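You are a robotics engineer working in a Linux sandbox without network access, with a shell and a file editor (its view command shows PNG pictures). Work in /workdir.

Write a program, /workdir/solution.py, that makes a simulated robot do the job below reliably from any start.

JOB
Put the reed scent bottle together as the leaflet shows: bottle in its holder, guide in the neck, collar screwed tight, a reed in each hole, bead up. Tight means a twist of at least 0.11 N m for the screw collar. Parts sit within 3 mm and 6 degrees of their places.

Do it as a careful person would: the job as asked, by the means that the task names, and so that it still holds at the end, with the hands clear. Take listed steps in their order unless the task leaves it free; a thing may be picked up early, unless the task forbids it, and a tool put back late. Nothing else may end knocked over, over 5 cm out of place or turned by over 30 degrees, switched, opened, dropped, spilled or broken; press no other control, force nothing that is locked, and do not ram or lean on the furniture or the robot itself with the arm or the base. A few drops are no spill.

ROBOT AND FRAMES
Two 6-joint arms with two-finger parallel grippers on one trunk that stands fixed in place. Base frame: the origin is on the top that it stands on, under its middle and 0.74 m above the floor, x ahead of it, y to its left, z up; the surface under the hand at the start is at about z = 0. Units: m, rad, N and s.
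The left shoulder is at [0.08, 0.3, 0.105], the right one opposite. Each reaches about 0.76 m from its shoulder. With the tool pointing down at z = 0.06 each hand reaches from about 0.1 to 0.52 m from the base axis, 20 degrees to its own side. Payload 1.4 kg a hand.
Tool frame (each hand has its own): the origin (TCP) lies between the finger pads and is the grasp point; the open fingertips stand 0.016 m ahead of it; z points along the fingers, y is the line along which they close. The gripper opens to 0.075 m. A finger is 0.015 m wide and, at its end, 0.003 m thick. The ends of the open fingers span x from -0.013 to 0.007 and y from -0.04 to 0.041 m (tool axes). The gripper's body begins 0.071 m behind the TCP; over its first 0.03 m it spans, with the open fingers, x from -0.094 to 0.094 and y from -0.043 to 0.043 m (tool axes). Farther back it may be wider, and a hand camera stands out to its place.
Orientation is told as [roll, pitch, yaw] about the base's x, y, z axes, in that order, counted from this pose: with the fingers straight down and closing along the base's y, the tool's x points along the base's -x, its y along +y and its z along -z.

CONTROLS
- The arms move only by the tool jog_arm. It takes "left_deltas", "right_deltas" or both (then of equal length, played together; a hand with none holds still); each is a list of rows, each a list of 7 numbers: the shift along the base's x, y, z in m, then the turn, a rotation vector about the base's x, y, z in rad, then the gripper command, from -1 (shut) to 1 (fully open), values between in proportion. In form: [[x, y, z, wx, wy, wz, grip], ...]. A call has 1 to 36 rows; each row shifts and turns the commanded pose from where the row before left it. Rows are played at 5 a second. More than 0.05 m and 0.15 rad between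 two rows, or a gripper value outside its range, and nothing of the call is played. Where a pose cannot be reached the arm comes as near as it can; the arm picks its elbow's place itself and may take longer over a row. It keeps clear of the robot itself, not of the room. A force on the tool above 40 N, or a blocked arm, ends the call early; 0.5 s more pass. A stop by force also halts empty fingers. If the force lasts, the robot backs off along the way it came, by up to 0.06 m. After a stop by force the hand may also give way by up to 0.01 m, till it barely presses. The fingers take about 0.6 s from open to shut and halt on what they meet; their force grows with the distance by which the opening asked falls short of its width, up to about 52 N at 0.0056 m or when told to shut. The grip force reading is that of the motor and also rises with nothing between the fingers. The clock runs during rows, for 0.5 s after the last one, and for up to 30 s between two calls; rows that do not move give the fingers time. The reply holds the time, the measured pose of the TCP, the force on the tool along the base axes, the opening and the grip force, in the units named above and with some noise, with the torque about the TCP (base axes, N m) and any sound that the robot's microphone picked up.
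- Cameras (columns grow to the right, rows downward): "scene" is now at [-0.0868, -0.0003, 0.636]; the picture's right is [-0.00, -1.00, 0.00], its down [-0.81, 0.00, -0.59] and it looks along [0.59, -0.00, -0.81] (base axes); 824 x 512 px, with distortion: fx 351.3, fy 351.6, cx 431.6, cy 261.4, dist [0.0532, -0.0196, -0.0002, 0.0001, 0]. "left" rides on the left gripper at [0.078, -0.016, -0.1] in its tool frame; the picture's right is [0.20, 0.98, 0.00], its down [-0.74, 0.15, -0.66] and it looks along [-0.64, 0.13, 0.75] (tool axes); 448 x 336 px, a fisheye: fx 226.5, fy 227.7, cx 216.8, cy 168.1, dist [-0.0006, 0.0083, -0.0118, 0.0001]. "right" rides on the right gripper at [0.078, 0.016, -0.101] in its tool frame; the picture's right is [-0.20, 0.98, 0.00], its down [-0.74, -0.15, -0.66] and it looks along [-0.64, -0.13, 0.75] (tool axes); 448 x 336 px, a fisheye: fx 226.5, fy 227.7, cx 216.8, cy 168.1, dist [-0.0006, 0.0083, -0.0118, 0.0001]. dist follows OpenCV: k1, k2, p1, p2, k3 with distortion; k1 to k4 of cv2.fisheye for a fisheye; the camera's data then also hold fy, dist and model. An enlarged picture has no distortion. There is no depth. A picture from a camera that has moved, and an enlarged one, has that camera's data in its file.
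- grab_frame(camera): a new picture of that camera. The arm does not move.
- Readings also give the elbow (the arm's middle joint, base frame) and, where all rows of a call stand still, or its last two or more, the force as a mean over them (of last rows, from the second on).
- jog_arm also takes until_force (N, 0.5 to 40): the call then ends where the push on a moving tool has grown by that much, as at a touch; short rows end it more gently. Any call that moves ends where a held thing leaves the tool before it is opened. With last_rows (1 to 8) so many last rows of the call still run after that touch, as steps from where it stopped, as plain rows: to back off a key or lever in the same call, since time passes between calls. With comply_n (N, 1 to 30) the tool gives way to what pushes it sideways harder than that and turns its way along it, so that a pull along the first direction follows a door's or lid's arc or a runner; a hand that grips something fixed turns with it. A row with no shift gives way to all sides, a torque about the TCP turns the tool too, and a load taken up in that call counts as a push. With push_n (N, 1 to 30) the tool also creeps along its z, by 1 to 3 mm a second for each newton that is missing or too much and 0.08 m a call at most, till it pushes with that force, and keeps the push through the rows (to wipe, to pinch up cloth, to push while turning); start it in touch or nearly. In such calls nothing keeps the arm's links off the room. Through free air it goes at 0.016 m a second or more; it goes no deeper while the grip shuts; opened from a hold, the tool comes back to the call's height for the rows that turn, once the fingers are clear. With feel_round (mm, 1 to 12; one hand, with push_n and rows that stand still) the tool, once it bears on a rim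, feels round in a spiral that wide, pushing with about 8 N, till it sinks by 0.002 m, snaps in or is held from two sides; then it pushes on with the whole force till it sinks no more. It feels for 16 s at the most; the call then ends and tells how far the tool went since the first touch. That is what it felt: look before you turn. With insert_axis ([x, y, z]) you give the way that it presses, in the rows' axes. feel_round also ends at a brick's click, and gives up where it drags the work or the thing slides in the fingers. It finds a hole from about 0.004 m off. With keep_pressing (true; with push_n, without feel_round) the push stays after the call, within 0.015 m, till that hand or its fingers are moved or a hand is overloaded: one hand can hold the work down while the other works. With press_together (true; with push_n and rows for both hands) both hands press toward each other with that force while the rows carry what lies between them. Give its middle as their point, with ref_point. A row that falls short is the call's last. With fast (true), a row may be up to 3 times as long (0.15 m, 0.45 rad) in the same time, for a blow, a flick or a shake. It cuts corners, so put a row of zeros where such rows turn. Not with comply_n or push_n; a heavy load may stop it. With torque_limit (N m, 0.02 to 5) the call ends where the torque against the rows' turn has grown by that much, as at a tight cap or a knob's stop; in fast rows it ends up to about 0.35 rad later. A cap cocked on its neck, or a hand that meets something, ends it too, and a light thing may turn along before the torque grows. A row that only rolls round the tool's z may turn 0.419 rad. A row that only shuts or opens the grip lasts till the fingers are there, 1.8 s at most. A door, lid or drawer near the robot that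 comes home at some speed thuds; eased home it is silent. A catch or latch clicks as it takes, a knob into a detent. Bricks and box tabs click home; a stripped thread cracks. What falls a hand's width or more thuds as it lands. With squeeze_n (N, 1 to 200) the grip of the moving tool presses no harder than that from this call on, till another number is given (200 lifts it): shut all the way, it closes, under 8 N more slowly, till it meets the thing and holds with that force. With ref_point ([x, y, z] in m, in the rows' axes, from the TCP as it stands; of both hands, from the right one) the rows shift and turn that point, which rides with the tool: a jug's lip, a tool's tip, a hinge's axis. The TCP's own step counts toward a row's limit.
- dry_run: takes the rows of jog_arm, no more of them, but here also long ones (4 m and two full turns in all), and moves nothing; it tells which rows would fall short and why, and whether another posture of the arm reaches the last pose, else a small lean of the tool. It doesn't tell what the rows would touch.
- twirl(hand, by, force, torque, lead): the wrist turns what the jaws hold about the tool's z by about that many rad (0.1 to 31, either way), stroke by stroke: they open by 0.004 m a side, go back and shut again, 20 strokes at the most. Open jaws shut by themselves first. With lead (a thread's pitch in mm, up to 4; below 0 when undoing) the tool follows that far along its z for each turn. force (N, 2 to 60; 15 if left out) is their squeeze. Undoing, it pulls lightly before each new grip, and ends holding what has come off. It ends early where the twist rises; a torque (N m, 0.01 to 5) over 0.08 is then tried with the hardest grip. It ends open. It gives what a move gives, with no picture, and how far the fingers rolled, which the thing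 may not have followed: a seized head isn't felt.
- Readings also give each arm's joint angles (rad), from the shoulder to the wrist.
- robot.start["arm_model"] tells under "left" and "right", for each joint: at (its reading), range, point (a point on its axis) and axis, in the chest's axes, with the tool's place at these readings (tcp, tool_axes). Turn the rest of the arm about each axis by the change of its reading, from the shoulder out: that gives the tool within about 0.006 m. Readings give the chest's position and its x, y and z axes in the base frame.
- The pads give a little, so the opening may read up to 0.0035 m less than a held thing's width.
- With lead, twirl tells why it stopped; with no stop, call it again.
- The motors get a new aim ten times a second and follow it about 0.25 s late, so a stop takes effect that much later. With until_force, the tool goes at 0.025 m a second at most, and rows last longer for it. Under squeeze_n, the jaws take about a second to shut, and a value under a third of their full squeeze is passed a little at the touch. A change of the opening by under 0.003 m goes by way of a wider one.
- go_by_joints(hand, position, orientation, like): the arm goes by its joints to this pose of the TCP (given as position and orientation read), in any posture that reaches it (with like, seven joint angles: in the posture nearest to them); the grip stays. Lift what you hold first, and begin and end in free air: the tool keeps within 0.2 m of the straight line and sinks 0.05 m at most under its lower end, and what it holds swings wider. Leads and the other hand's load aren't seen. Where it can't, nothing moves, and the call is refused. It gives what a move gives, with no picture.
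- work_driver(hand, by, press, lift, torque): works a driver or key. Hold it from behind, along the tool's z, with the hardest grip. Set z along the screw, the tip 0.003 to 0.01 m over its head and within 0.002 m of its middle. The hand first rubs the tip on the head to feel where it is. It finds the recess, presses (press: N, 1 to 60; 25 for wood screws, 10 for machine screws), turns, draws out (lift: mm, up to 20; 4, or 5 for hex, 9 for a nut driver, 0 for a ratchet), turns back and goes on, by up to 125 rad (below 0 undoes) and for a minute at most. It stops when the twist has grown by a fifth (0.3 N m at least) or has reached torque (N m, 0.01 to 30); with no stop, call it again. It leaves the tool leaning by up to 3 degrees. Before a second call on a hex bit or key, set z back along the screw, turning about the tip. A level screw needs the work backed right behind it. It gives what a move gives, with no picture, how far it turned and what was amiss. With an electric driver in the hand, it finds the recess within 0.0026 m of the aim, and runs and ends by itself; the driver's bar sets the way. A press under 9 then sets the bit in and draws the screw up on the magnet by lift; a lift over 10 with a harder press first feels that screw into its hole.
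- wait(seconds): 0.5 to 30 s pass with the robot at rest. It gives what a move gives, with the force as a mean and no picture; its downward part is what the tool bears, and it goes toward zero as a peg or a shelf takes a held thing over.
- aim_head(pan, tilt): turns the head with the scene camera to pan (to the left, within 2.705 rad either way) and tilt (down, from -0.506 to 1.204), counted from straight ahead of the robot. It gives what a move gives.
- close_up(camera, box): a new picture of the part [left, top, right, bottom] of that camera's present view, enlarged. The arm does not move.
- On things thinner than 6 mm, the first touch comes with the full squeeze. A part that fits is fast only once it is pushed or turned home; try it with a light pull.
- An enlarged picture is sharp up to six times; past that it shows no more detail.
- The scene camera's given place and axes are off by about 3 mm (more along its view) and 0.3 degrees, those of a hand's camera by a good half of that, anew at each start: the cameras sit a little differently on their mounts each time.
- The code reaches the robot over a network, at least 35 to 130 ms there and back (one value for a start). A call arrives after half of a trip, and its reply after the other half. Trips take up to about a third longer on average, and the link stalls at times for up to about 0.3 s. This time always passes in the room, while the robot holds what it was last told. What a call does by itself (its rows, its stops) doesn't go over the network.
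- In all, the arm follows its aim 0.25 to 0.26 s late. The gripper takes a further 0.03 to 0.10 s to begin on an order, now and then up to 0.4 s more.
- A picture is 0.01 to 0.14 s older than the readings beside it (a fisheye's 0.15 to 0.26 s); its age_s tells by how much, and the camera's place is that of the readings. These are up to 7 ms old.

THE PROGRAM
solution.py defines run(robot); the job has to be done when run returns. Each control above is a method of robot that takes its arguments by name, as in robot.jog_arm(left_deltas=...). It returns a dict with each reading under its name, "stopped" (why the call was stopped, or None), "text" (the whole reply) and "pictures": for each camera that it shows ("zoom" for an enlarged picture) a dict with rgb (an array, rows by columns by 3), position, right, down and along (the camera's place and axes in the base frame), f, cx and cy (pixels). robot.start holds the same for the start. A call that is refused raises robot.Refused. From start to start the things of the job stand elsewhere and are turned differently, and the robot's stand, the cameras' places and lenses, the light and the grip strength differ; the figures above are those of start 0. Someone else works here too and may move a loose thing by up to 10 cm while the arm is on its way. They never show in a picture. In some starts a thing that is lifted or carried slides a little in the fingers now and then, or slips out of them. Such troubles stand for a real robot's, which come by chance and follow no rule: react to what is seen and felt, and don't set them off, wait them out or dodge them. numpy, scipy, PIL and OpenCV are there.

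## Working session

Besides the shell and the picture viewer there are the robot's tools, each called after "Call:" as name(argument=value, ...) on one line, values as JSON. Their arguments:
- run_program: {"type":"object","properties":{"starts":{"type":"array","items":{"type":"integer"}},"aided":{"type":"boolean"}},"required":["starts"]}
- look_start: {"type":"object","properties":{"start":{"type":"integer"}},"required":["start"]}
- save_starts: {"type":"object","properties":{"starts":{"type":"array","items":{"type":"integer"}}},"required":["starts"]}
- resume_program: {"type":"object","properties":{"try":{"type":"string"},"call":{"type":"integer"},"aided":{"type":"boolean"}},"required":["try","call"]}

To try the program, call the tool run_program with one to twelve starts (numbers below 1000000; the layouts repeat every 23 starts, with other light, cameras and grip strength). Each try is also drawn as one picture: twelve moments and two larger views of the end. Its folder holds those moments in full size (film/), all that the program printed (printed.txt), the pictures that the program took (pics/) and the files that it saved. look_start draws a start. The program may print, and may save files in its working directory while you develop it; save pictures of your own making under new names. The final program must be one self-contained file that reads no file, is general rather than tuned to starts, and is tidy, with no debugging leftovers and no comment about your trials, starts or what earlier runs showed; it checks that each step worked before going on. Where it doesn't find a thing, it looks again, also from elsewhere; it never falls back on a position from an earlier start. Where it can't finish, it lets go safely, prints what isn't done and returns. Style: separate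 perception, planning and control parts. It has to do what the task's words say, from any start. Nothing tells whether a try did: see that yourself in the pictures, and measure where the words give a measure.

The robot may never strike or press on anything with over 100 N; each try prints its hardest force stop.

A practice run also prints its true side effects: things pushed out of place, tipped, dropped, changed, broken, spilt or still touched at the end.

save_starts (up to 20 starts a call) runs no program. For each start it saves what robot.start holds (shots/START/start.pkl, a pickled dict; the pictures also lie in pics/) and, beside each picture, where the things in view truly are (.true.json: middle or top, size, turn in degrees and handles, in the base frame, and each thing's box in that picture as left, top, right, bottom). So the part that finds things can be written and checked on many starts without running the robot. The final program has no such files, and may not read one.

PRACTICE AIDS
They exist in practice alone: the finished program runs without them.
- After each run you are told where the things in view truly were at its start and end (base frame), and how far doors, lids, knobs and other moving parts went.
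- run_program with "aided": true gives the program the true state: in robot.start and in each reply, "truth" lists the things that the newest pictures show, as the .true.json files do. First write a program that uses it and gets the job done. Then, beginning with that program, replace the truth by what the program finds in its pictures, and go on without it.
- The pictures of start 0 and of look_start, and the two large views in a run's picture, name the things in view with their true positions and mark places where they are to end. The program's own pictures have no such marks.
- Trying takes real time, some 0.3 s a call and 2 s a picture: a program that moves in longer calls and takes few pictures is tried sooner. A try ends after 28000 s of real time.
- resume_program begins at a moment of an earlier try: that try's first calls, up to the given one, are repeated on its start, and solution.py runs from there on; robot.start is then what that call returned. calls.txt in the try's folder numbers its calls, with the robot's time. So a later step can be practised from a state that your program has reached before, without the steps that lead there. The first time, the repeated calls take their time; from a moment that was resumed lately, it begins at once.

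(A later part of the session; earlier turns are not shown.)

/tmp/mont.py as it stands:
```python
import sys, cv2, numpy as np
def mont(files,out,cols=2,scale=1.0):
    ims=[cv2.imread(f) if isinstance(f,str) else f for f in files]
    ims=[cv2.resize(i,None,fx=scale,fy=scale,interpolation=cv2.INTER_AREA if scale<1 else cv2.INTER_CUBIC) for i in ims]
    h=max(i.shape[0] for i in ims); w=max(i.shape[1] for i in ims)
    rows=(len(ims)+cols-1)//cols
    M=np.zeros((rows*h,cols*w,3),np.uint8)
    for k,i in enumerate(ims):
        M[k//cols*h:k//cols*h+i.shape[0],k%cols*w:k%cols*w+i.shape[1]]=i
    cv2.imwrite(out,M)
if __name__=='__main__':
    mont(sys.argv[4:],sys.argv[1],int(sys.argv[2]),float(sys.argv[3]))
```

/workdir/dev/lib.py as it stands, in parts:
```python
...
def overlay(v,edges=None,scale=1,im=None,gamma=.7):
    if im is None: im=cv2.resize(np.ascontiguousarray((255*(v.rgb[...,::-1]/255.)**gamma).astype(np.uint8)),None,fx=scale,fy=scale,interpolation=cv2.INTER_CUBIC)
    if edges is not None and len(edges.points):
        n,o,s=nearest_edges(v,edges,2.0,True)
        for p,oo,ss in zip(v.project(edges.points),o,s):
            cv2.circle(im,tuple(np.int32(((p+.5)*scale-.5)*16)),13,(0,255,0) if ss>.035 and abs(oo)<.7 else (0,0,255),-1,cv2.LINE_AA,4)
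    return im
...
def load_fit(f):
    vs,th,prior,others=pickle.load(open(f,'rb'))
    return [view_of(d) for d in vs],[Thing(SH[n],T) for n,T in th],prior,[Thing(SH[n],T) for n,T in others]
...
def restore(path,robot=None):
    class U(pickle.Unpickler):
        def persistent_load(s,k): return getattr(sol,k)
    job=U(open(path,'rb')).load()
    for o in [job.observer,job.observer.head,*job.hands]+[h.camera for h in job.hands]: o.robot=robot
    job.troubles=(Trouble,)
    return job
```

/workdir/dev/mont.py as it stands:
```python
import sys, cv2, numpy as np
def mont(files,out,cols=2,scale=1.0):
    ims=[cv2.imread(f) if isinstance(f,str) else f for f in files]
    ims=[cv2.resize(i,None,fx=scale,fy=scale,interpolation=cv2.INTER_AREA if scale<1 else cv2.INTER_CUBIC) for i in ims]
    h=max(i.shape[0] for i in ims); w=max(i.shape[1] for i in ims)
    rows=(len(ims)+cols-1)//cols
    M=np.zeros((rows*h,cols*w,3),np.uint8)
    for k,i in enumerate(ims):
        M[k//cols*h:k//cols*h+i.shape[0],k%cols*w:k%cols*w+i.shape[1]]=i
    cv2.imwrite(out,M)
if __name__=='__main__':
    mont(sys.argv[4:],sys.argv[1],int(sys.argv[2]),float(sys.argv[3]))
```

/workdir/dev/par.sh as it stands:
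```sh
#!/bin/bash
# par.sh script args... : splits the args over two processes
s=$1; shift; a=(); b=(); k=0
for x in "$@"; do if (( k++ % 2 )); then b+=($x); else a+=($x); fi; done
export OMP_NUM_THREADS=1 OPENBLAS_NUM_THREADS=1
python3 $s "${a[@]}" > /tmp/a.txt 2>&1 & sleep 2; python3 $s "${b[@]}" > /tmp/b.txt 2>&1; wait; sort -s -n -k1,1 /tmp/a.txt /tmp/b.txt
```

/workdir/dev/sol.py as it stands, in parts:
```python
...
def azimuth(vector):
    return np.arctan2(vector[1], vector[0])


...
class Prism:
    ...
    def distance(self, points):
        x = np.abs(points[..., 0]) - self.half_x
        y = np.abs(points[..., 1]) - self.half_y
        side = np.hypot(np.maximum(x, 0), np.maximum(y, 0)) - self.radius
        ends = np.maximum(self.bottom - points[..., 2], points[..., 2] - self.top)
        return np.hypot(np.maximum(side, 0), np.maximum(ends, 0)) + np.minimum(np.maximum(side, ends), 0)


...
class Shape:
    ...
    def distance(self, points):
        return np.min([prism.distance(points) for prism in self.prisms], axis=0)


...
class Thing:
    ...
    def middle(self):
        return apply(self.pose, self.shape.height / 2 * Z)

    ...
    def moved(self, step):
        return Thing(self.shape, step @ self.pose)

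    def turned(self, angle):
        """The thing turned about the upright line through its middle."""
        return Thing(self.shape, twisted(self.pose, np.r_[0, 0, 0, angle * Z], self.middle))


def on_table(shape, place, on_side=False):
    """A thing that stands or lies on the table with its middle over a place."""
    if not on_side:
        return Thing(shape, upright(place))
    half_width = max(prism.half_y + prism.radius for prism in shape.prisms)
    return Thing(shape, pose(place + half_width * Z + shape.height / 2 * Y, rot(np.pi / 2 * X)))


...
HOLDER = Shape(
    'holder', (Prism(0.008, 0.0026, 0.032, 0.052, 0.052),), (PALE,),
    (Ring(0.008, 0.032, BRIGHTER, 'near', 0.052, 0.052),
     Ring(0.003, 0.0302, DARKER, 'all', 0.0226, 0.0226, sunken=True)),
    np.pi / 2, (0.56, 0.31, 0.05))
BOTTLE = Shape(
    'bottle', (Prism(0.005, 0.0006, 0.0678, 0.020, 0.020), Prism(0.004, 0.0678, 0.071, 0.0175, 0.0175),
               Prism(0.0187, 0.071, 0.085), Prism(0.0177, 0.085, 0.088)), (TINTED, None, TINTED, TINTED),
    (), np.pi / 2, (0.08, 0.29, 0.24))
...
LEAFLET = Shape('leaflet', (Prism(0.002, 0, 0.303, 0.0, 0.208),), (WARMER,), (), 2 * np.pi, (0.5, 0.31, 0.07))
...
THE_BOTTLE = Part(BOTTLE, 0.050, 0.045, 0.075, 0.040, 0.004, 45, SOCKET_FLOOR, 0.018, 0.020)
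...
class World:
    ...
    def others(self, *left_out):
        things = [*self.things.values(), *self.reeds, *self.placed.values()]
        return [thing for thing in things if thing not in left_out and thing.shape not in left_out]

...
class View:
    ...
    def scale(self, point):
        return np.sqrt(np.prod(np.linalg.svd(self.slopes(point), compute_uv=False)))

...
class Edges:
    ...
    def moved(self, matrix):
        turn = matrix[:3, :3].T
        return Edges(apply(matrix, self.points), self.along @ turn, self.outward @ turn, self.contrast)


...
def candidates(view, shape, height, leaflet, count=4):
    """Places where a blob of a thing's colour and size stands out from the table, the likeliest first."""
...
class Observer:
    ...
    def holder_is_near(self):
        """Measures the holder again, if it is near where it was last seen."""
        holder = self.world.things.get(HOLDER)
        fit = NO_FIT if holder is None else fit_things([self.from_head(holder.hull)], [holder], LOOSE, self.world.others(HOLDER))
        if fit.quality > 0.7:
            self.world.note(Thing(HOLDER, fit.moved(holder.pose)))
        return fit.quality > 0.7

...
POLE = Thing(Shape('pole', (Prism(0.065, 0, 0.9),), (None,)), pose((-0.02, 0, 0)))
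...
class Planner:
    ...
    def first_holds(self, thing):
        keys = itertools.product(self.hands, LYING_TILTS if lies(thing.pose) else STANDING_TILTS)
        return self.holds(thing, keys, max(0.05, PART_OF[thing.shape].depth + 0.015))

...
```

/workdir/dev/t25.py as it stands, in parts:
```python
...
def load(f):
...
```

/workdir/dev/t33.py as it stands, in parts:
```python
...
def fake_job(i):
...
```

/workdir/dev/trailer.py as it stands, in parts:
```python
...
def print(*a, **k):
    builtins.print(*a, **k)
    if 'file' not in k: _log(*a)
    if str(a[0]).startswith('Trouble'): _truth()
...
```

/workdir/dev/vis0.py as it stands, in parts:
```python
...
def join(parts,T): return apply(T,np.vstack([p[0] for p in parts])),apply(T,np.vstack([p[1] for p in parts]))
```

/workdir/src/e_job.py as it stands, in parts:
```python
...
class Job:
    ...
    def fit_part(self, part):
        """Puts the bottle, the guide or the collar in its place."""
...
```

```bash
cd /workdir/runs; grep "register\|Trouble\|find bottle" 030_start6/log.txt | grep -v holder | cut -c1-130 | head -40; python3 ../dev/mont.py /tmp/m.png 3 0.8 030_start13/dbg/035*jpg $(grep "bottle_register" 030_start6/log.txt | awk '{print "030_start6/dbg/"$4"_0.jpg"}' | sed -n 3,6p) $(ls 030_start6/dbg/*bottle_fit_any*jpg | head -1)
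```

```text
[15 23s] find bottle  [323.7 241.7  44. ] q 0.27
[16 23s] find bottle  [367.7 266.4  43.9] q 0.73
[17 23s] find bottle lies [377.7 272.9  24.8] q 0.28
[18 23s] find bottle lies [383.4 275.8  25.1] q 0.24
[19 23s] find bottle lies [ 494.1 -312.1   25. ] q 0.28
[25 23s] find bottle  [367.5 266.3  44.1] q 0.70
[26 23s] find bottle  [367.7 266.4  43.9] q 0.71
[27 23s] find bottle  [ 468.2 -300.2   44. ] q 0.20
[28 23s] find bottle lies [383.4 275.8  25.1] q 0.24
[29 23s] find bottle lies [384.5 274.1  25. ] q 0.36
[30 23s] find bottle lies [ 490. -311.   25.] q 0.11
[31 23s] find bottle lies [ 447.5 -389.8   25. ] q 0.15
[39 88s]   fit 035_bottle_register q 0.74 n 93 [  0.1   4.5   1.7   3.6  -7.9 -11.2] sd [0.2 0.1 0.3 2.8 4.6 3.8]
[41 91s]   fit 036_bottle_register q 0.75 n 93 [-0.6 -0.   0.4 -0.7 -0.8 -7.5] sd [0.2 0.1 0.1 3.  5.7 4.3]
[48 103s] Trouble: the bottle has been let slip at row 8 of 27.
[58 112s] find bottle  [337.4 202.7  44. ] q 0.27
[59 112s] find bottle  [ 479.8 -301.6   44. ] q 0.22
[60 112s] find bottle lies [322.3 216.6  24.7] q 0.84
[66 112s] find bottle  [337.5 202.6  44. ] q 0.26
[67 112s] find bottle  [ 472.6 -299.5   44. ] q 0.20
[68 112s] find bottle lies [322.3 216.6  24.7] q 0.84
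[71 161s]   fit 061_bottle_register q 0.68 n 73 [ -0.1   0.4   1.7 -14.3   1.9   3. ] sd [0.2 0.1 0.2 4.  4.3 2.4]
[73 164s]   fit 062_bottle_register q 0.31 n 35 [-1.9  1.8 -1.4  7.9 -2.1 -2.8] sd [0.2 0.1 0.1 4.1 4.8 2.5]
[73 164s] Trouble: the left camera does not show the bottle where it was.
[82 172s] find bottle  [318.1 194.7  43.9] q 0.24
[83 172s] find bottle lies [322.3 216.6  24.8] q 0.83
[89 172s] find bottle  [337.4 202.6  44. ] q 0.26
[90 172s] find bottle lies [322.3 216.6  24.7] q 0.84
[93 208s]   fit 081_bottle_register q 0.68 n 73 [ -0.4   1.1   0.5 -10.9   0.4   2.5] sd [0.2 0.1 0.2 3.9 4.3 2.4]
[95 211s]   fit 082_bottle_register q 0.31 n 36 [ -1.7   0.1   1.5   1.   -7.2 -10.7] sd [0.1 0.1 0.1 3.3 3.4 2.9]
[95 211s] Trouble: the left camera does not show the bottle where it was.
[104 219s] find bottle  [337.5 202.6  44. ] q 0.26
[105 219s] find bottle  [ 454.9 -293.7   44. ] q 0.34
[106 219s] find bottle  [ 424.5 -367.3   44. ] q 0.21
[107 219s] find bottle lies [322.3 216.6  24.7] q 0.84
[113 219s] find bottle  [337.5 202.6  44. ] q 0.27
[114 219s] find bottle  [ 475.4 -301.1   44. ] q 0.20
[115 219s] find bottle lies [322.3 216.6  24.7] q 0.83
[118 265s]   fit 107_bottle_register q 0.82 n 97 [ 0.1  1.   0.4 -2.1 -3.5  9.4] sd [0.1 0.1 0.2 4.2 4.4 2.5]
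[120 269s]   fit 108_bottle_register q 0.53 n 60 [-0.8  0.7  0.6 -2.8  5.9 -1.8] sd [0.1 0.1 0.1 2.9 3.4 2. ]
```

View /tmp/m.png

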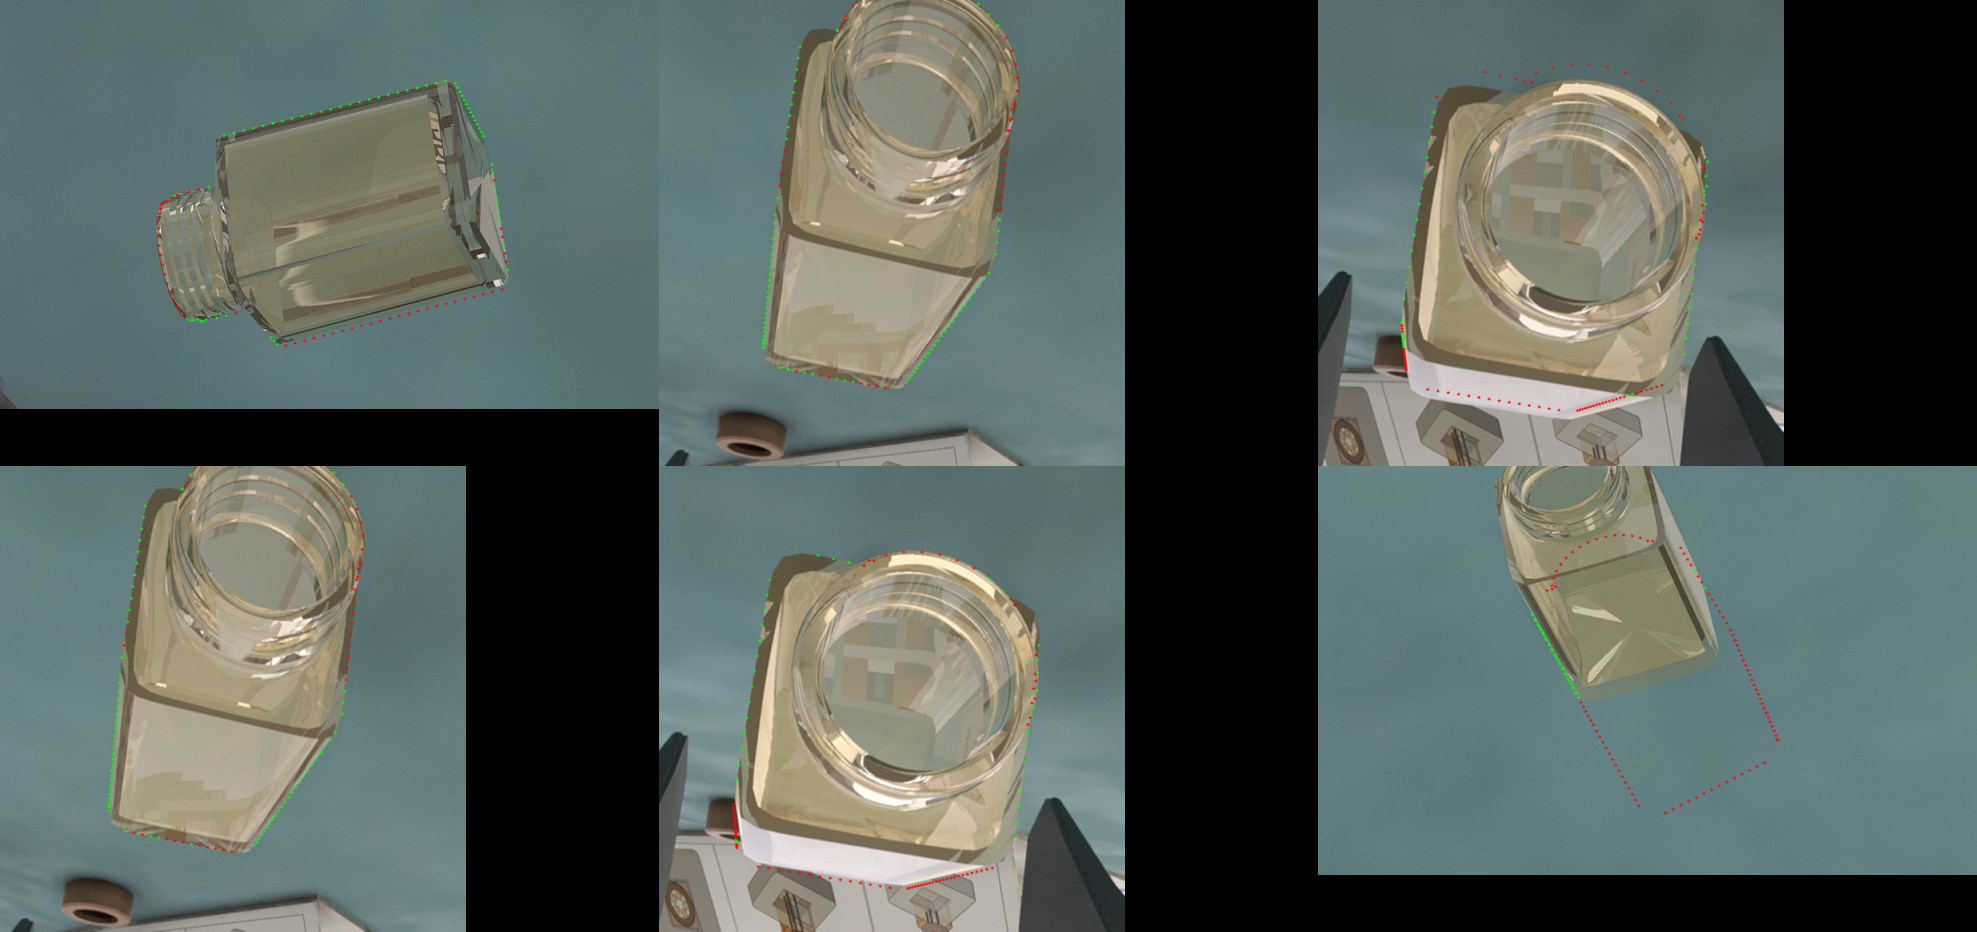

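```bash
cd /workdir/dev; cat > t42.py <<'EOF'
from t33 import *
for seed in map(int,sys.argv[1:]):
    rng=np.random.default_rng(seed); i=seed%23
    job=fake_job(i); W=job.world; t=time.time(); out=[]; moved=[]
    if BOTTLE not in W.things: continue
    for _ in range(300):
        p=(W[BOTTLE].middle+(W[HOLDER].middle-W[BOTTLE].middle)*rng.uniform(0,1)+rng.normal(0,.04,3))*[1,1,0]
        T=on_table(BOTTLE,p,True).turned(rng.uniform(0,7))
        if seed==13: T=on_table(BOTTLE,np.array([.172,.225,0]),True).turned(np.radians(-164))
        if all(o.distance(T.hull).min()>.003 for o in W.others(BOTTLE)+[POLE]) and all(np.linalg.norm((T.middle-h.model.base)[:2])>.1 for h in job.hands): 
            W.things[BOTTLE]=T; moved.append('(%.3f,%.3f) az %.0f gap %.0f'%(*T.middle[:2],np.degrees(azimuth(T.axis)),1000*min(o.distance(T.hull).min() for o in W.others(BOTTLE)))); break
    takes=job.planner.first_holds(W[BOTTLE])
    try: job.fit_part(THE_BOTTLE)
    except Exception as e: out.append('FAIL %r %s %s'%(e,[f.name for f in __import__('traceback').extract_tb(e.__traceback__)][2:],[(h.side[0],t,round(c,1)) for (h,t),(c,y) in takes.items()]))
    print(seed,i,'%.0fs'%(time.time()-t),*moved,' '.join('%s%s%.2f%s'%(a[0][0],a[1][0],a[2],'*'*(a[5] is not None)) if a[0] in('bottle','guide','collar') else '' for a in job.log),*out,flush=True)
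EOF
time ./par.sh t42.py $(seq 0 45) | tr -s ' ' | cut -c1-230
```

```text
0 0 3s (0.228,0.138) az 80 gap 48 bl1.00* bl0.15
1 1 7s (0.299,-0.056) az 35 gap 19 br1.57* br1.00* br0.15
2 2 1s (0.096,-0.134) az -116 gap 12 FAIL Trouble('no hand can bring the bottle') ['plan_transfer'] []
3 3 4s (0.188,0.007) az -92 gap 32 br-0.80* br0.15
4 4 8s (0.204,-0.113) az 128 gap 7 br1.00* br0.15
5 5 4s (0.255,-0.049) az -49 gap 26 br-1.00* br0.15
6 6 2s (0.385,0.214) az -109 gap 132 bl0.80
7 7 3s (0.233,-0.216) az 112 gap 21 br0.80
8 8 2s (0.196,-0.232) az -101 gap 62 br0.80
9 9 12s (0.311,0.212) az -56 gap 36 bl1.57* br1.00* bl0.00
10 10 3s (0.273,0.102) az -66 gap 165 br-0.80* br0.15
11 11 4s (0.343,-0.010) az -31 gap 31 br-1.57* br0.80
12 12 1s (0.200,-0.107) az 50 gap 19 FAIL Trouble('no hand can bring the bottle') ['plan_transfer'] []
13 13 1s (0.172,0.225) az 106 gap 165 FAIL Trouble('no hand can bring the bottle') ['plan_transfer'] []
14 14 7s (0.155,-0.154) az -78 gap 56 br0.80 FAIL Trouble('there is no clear way for the arm') ['put', 'travel', 'way', 'path'] [('r', 0.8, np.float64(1.7)), ('r', 1.0, np.float64(1.8)), ('r', 1.2, np.float64(1.8)), ('r', -0.8, np
15 15 5s (0.342,-0.028) az -59 gap 45 br-1.00* br0.15
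16 16 16s (0.384,0.279) az 159 gap 45 bl-0.80* bl0.60 
17 17 4s (0.135,0.013) az -116 gap 90 br-0.80* br0.15
18 18 8s (0.384,0.234) az -70 gap 7 bl1.57* bl1.00* bl0.15
19 19 4s (0.273,0.033) az 35 gap 8 bl-1.00* br0.15
20 20 4s (0.432,-0.077) az 74 gap 23 bl-0.80* br0.15
21 21 7s (0.216,0.039) az -13 gap 73 br1.57* bl1.00* br0.15
22 22 4s (0.210,0.042) az 94 gap 57 bl-0.80* bl0.15
23 0 8s (0.258,0.100) az 31 gap 12 bl-1.57* br1.00* bl0.15
24 1 2s (0.295,-0.020) az 151 gap 58 br0.80
25 2 1s (0.102,-0.148) az -89 gap 12 FAIL Trouble('no hand can bring the bottle') ['plan_transfer'] []
26 3 7s (0.217,-0.019) az -9 gap 23 br1.57* bl-0.80* br0.15
27 4 3s (0.229,-0.105) az 91 gap 21 bl-0.80* br0.15
28 5 3s (0.275,-0.051) az -135 gap 22 br-0.80* br0.15
29 6 4s (0.364,0.246) az -38 gap 146 bl1.57* bl0.80
30 7 3s (0.235,-0.262) az -136 gap 15 br-1.00* br0.15
31 8 5s (0.238,-0.186) az 31 gap 5 br1.57* br1.00* br0.15
32 9 6s (0.255,0.304) az -175 gap 101 bl-1.57* bl1.00* bl0.00
33 10 3s (0.239,-0.015) az 146 gap 59 br1.00* br0.15
34 11 3s (0.230,0.068) az 104 gap 133 bl-0.80* br0.15
35 12 9s (0.053,-0.124) az -124 gap 129 br-0.80* br0.00
36 13 6s (0.162,0.140) az -176 gap 96 bl-0.80* bl0.15
37 14 3s (0.102,-0.167) az -47 gap 95 br1.00* br0.15
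38 15 7s (0.337,-0.045) az -8 gap 46 br1.57* br1.00* br0.15
39 16 14s (0.372,0.262) az 142 gap 36 bl-0.80* bl0.60 
40 17 6s (0.153,-0.008) az -71 gap 47 br-0.80* br0.15
41 18 2s (0.268,0.274) az -116 gap 56 bl0.80
42 19 4s (0.248,0.068) az -176 gap 62 br1.00* br0.15
43 20 2s (0.391,-0.125) az 91 gap 6 FAIL Trouble('no hand can bring the bottle') ['plan_transfer'] []
44 21 2s (0.190,0.059) az -25 gap 78 br0.80
45 22 4s (0.155,0.085) az -20 gap 88 br1.00* bl0.15
real	2m25.397s
user	4m35.385s
sys	0m1.406s
```

```bash
cd /workdir; python3 - <<'EOF'
import json
j=json.load(open('shots/19/pics/000_scene.true.json'))
print(j.keys()); 
for t in j['things']:
    if t['name'] in('diffuser bottle','reed rack'): print(t)
EOF
grep -n "holder_is_near\|height_in_place" runs/030_start{0,3,5,7,10,16}/log.txt | grep -v "guide\|collar" | awk '!s[$1 substr($4,4)]++' FS='[: ]+' | cut -c1-140 | head -5; for s in 0 3 5 7 10 16; do sed -n '/let slip/,$p' runs/030_start$s/log.txt | grep "holder_is_near\|bottle_height" | head -2 | cut -c1-100; done
```

```text
dict_keys(['time_s', 'things'])
{'name': 'diffuser bottle', 'centre': [0.221, 0.086, 0.044], 'size': [0.05, 0.05, 0.088], 'yaw': -118.0, 'tilt': 0, 'foot_top_z': [0.0, 0.088], 'box': [327, 259, 374, 312]}
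{'name': 'reed rack', 'centre': [0.146, -0.312, 0.03], 'size': [0.18, 0.06, 0.044], 'yaw': -91.0, 'tilt': 90, 'foot_top_z': [0.0, 0.06], 'box': [545, 284, 616, 332]}
runs/030_start0/log.txt:41:[43 80s]   fit 019_holder_holder_is_near q 0.80 n 89 [ 0.1 -0.  -0.1 -1.  -0.8 -0.4] sd [0.3 0.1 0.4 3.  1.8 1.8]
runs/030_start0/log.txt:101:[80 188s]   fit 055_holder_holder_is_near q 0.80 n 89 [-0.1 -0.  -0.1 -1.   0.7 -0.4] sd [0.3 0.1 0.4 3.  1.7 1.
runs/030_start3/log.txt:41:[45 82s]   fit 019_holder_holder_is_near q 0.88 n 98 [-0.4  0.1  0.3  0.5 -4.9  1.3] sd [0.2 0.1 0.4 3.1 2.  1.7]
runs/030_start3/log.txt:133:[103 247s]   fit 075_holder_holder_is_near q 0.86 n 96 [ 0.2 -0.1  0.   0.3 -5.3 -0.6] sd [0.2 0.1 0.4 3.  1.9 1
runs/030_start5/log.txt:41:[44 80s]   fit 019_holder_holder_is_near q 0.83 n 105 [-0.1 -0.  -0.   0.  -3.2  0. ] sd [0.2 0.1 0.4 2.2 1.8 1.4
[43 80s]   fit 019_holder_holder_is_near q 0.80 n 89 [ 0.1 -0.  -0.1 -1.  -0.8 -0.4] sd [0.3 0.1 0.4
[44 80s]   fit 020_bottle_height_in_place q 0.26 n 20 [ -0.1  -1.   -4.6 -13.6  -1.7  62. ] sd [ 0.5
[45 82s]   fit 019_holder_holder_is_near q 0.88 n 98 [-0.4  0.1  0.3  0.5 -4.9  1.3] sd [0.2 0.1 0.4
[46 82s]   fit 020_bottle_height_in_place q 0.09 n 6 [-0.2 -0.2 -2.7 -5.9 -5.5  4. ] sd [ 0.5  0.2  
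[44 80s]   fit 019_holder_holder_is_near q 0.83 n 105 [-0.1 -0.  -0.   0.  -3.2  0. ] sd [0.2 0.1 0.
[45 80s]   fit 020_bottle_height_in_place q 0.05 n 4 [ 0.   0.2 -1.4 -9.6  0.6 -4.4] sd [ 0.4  0.2  
[50 105s]   fit 039_holder_holder_is_near q 0.83 n 104 [-0.1  0.  -0.1 -2.3 -4.3 -0.4] sd [0.3 0.1 0
[51 105s]   fit 040_bottle_height_in_place q 0.04 n 3 [ -0.1  -0.3   2.1  25.4 -13.2  -0.5] sd [ 0.4
[97 203s]   fit 064_holder_holder_is_near q 0.93 n 117 [-0.   0.   0.1 -0.3  1.6  0.4] sd [0.2 0.1 0
[98 203s]   fit 065_bottle_height_in_place q 0.14 n 10 [  0.4   0.8  -4.8 -14.9   1.2  -5.2] sd [ 0.
[43 79s]   fit 019_holder_holder_is_near q 0.87 n 97 [ 0.  -0.  -0.1  0.5 -1.  -0.6] sd [0.3 0.1 0.4
[44 79s]   fit 020_bottle_height_in_place q 0.03 n 2 [  0.1  -0.7  -3.1  30.    7.9 -27. ] sd [ 0.5 
```

```bash
cd /workdir/dev; cat > t43.py <<'EOF'
from lib import *
ims=[]
for s in (0,3,5,7,10,16):
    f=sorted(glob.glob(f'/workdir/runs/030_start{s}/dbg/*holder_is_near.pkl'))[1 if s==10 else 0]
    (v,),th,prior,others=load_fit(f)
    c=v.channels
    ims+= [overlay(v), cv2.cvtColor(np.uint8(np.clip(c[...,2]*600+30,0,255)),cv2.COLOR_GRAY2BGR)]
    print(s,v.size,v.scale(th[0].middle))
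for k,im in enumerate(ims): cv2.imwrite(f'/tmp/i{k:02d}.png',im)
EOF
rm -f /tmp/i??.png; python3 t43.py; python3 mont.py /tmp/m.png 4 0.6 /tmp/i??.png
```

```text
0 [824 511] 3305.612203751792
3 [824 511] 3226.473087894659
5 [824 511] 3271.8988635186333
7 [824 511] 3326.981189335365
10 [824 511] 3302.182709103103
16 [824 511] 3293.093021550087
```

View /tmp/m.png

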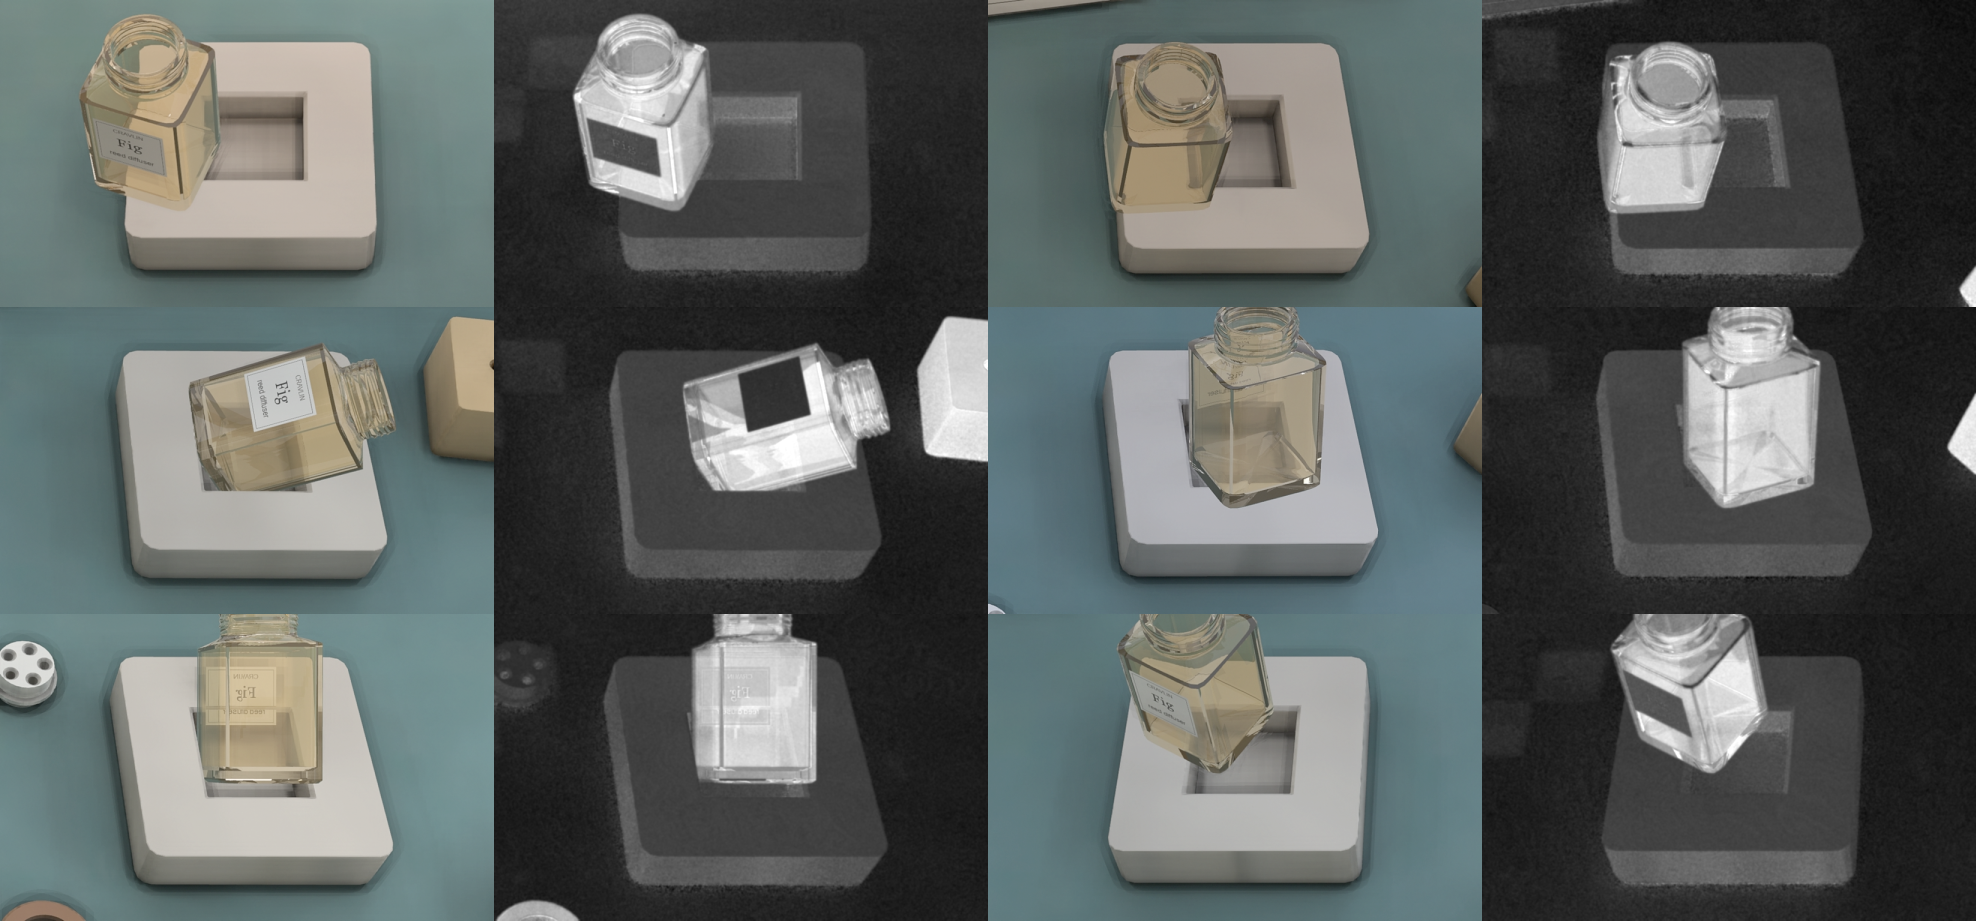

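```bash
cd /workdir/dev; cat > t44.py <<'EOF'
from lib import *
import re
for s in (0,3,5,7,10,13,16):
    d=f'/workdir/runs/030_start{s}'
    job=restore(d+('/state_rec2.pkl' if s!=10 else '/state_rec3.pkl')); v=job.observer.head.lens; W=job.world
    tr=[l for l in open(d+'/log.txt') if 'truth' in l][-1].split(';')[0][-45:]
    print(s,tr,[ (p[:2]*1000).round() for p in candidates(v,BOTTLE,.088,W[LEAFLET])], job.observer.head_aim)
EOF
python3 t44.py
```

```text
0   truth bottle [0.334, 0.065, 0.076] -110.0 0 [array([370.,  79.]), array([307.,  58.]), array([ 433., -353.]), array([ 427., -266.])] (0.0, 1.0)
3     truth bottle [0.234, -0.088, 0.076] 3.0 0 [array([262., -98.]), array([199., -77.]), array([ 304., -479.]), array([ 256., -404.])] (0.0, 1.0)
5 truth bottle [0.301, -0.197, 0.055] -180.0 61 [array([ 310., -233.]), array([ 409., -533.]), array([ 418., -467.]), array([ 295., -161.])] (0.0, 1.0)
7  truth bottle [0.346, -0.179, 0.073] 106.0 22 [array([ 409., -194.]), array([ 349., -164.]), array([ 553., -542.]), array([ 466., -428.])] (0.0, 1.0)
10    truth bottle [0.319, -0.23, 0.056] 90.0 57 [array([ 349., -239.]), array([ 289., -209.]), array([ 262., -491.]), array([ 217., -362.])] (0.0, 1.0)
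13  truth bottle [0.172, 0.225, 0.025] -164.0 90 [array([160., 214.]), array([ 451., -335.]), array([ 313., -281.]), array([ 430., -272.])] (0.0, 1.0)
16   truth bottle [0.366, 0.138, 0.076] -120.0 0 [array([403., 151.]), array([337., 139.]), array([ 253., -173.]), array([ 376., -197.])] (0.0, 1.0)
```

```bash
cd /workdir; ls; wc -l src/*; ls dev | head -100; cat dev/build.py; cat dev/m1.py; cat dev/m_drop.py
```

```text
dev
pics
runs
shots
solution.py
src
start0
   344 src/a_geometry.py
   601 src/b_perception.py
   254 src/b_watch.py
   318 src/c_planning.py
   328 src/c_plans.py
   222 src/d_control.py
   455 src/e_job.py
  2522 total
__pycache__
build.py
e_job_old.py
err.pkl
kin.py
lib.py
m1.py
m2.py
m3.py
m_drop.py
m_res.py
mont.py
par.sh
shapefit.py
sol.py
src_021
src_023
src_027
sub.py
t1.py
t10.py
t11.py
t12.py
t13.py
t14.py
t15.py
t16.py
t17.py
t18.py
t19.py
t2.py
t20.py
t21.py
t22.py
t23.py
t24.py
t25.py
t26.py
t27.py
t28.py
t29.py
t3.py
t30.py
t31.py
t32.py
t33.py
t34.py
t35.py
t36.py
t37.py
t38.py
t39.py
t4.py
t40.py
t41.py
t42.py
t43.py
t44.py
t5.py
t6.py
t7.py
t8.py
t9.py
trailer.py
vis0.py
import glob,sys,re
src=''.join(open(f).read() for f in sorted(glob.glob('/workdir/src/[a-z]_*.py')))
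if sys.argv[1]!='final':
    src+='\n\n'+open(sys.argv[1]).read()+open('/workdir/dev/trailer.py').read()
else:
    src=''.join(l for l in src.splitlines(True) if not l.strip().startswith('dbg('))
open('/workdir/solution.py','w').write(src)
compile(src,'solution.py','exec'); print(len(src.split('\n')),'lines')
TRACED=['first_survey','calibrate','pick','put','set_down','park','tighten','recover','take_reed','bring_reed','settle_reed']
def MAIN(robot): _run(robot)
TRACED=['first_survey','calibrate','pick','put','set_down','park','tighten','recover','take_reed','bring_reed','settle_reed']
def MAIN(robot):
    rng=np.random.default_rng(int(np.asarray(robot.start['pictures']['scene']['rgb']).sum())); state={'armed':False,'done':False}
    put,jog=Job.put,Hand._jog
    def put2(self,hand,part,yaw):
        state['armed']=not state['done']; return put(self,hand,part,yaw)
    def jog2(self,rows,**o):
        if state['armed']:
            state['armed'],state['done']=False,True
            k=int(len(rows)*rng.uniform(.3,.85)); k=min(k,33)
            chunk=[[*map(float,r),-1.0 if n<k else 0.7] for n,r in enumerate(rows[:k+3])]
            self._read(self.robot.jog_arm(**{f'{self.side}_deltas':chunk})); self.command=.7; self.load=None; self.lose_aim()
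            self._read(self.robot.wait(seconds=1.5)); self.robot.grab_frame(camera='scene')
            raise Trouble('the bottle has been let slip at row %d of %d'%(k,len(rows)))
        return jog(self,rows,**o)
    Job.put,Hand._jog=put2,jog2
    def assemble(self):
        self.make_room(); self.persist(self.first_survey); self.persist(self.fit_part,THE_BOTTLE)
    Job.assemble=assemble
    _run(robot)
```

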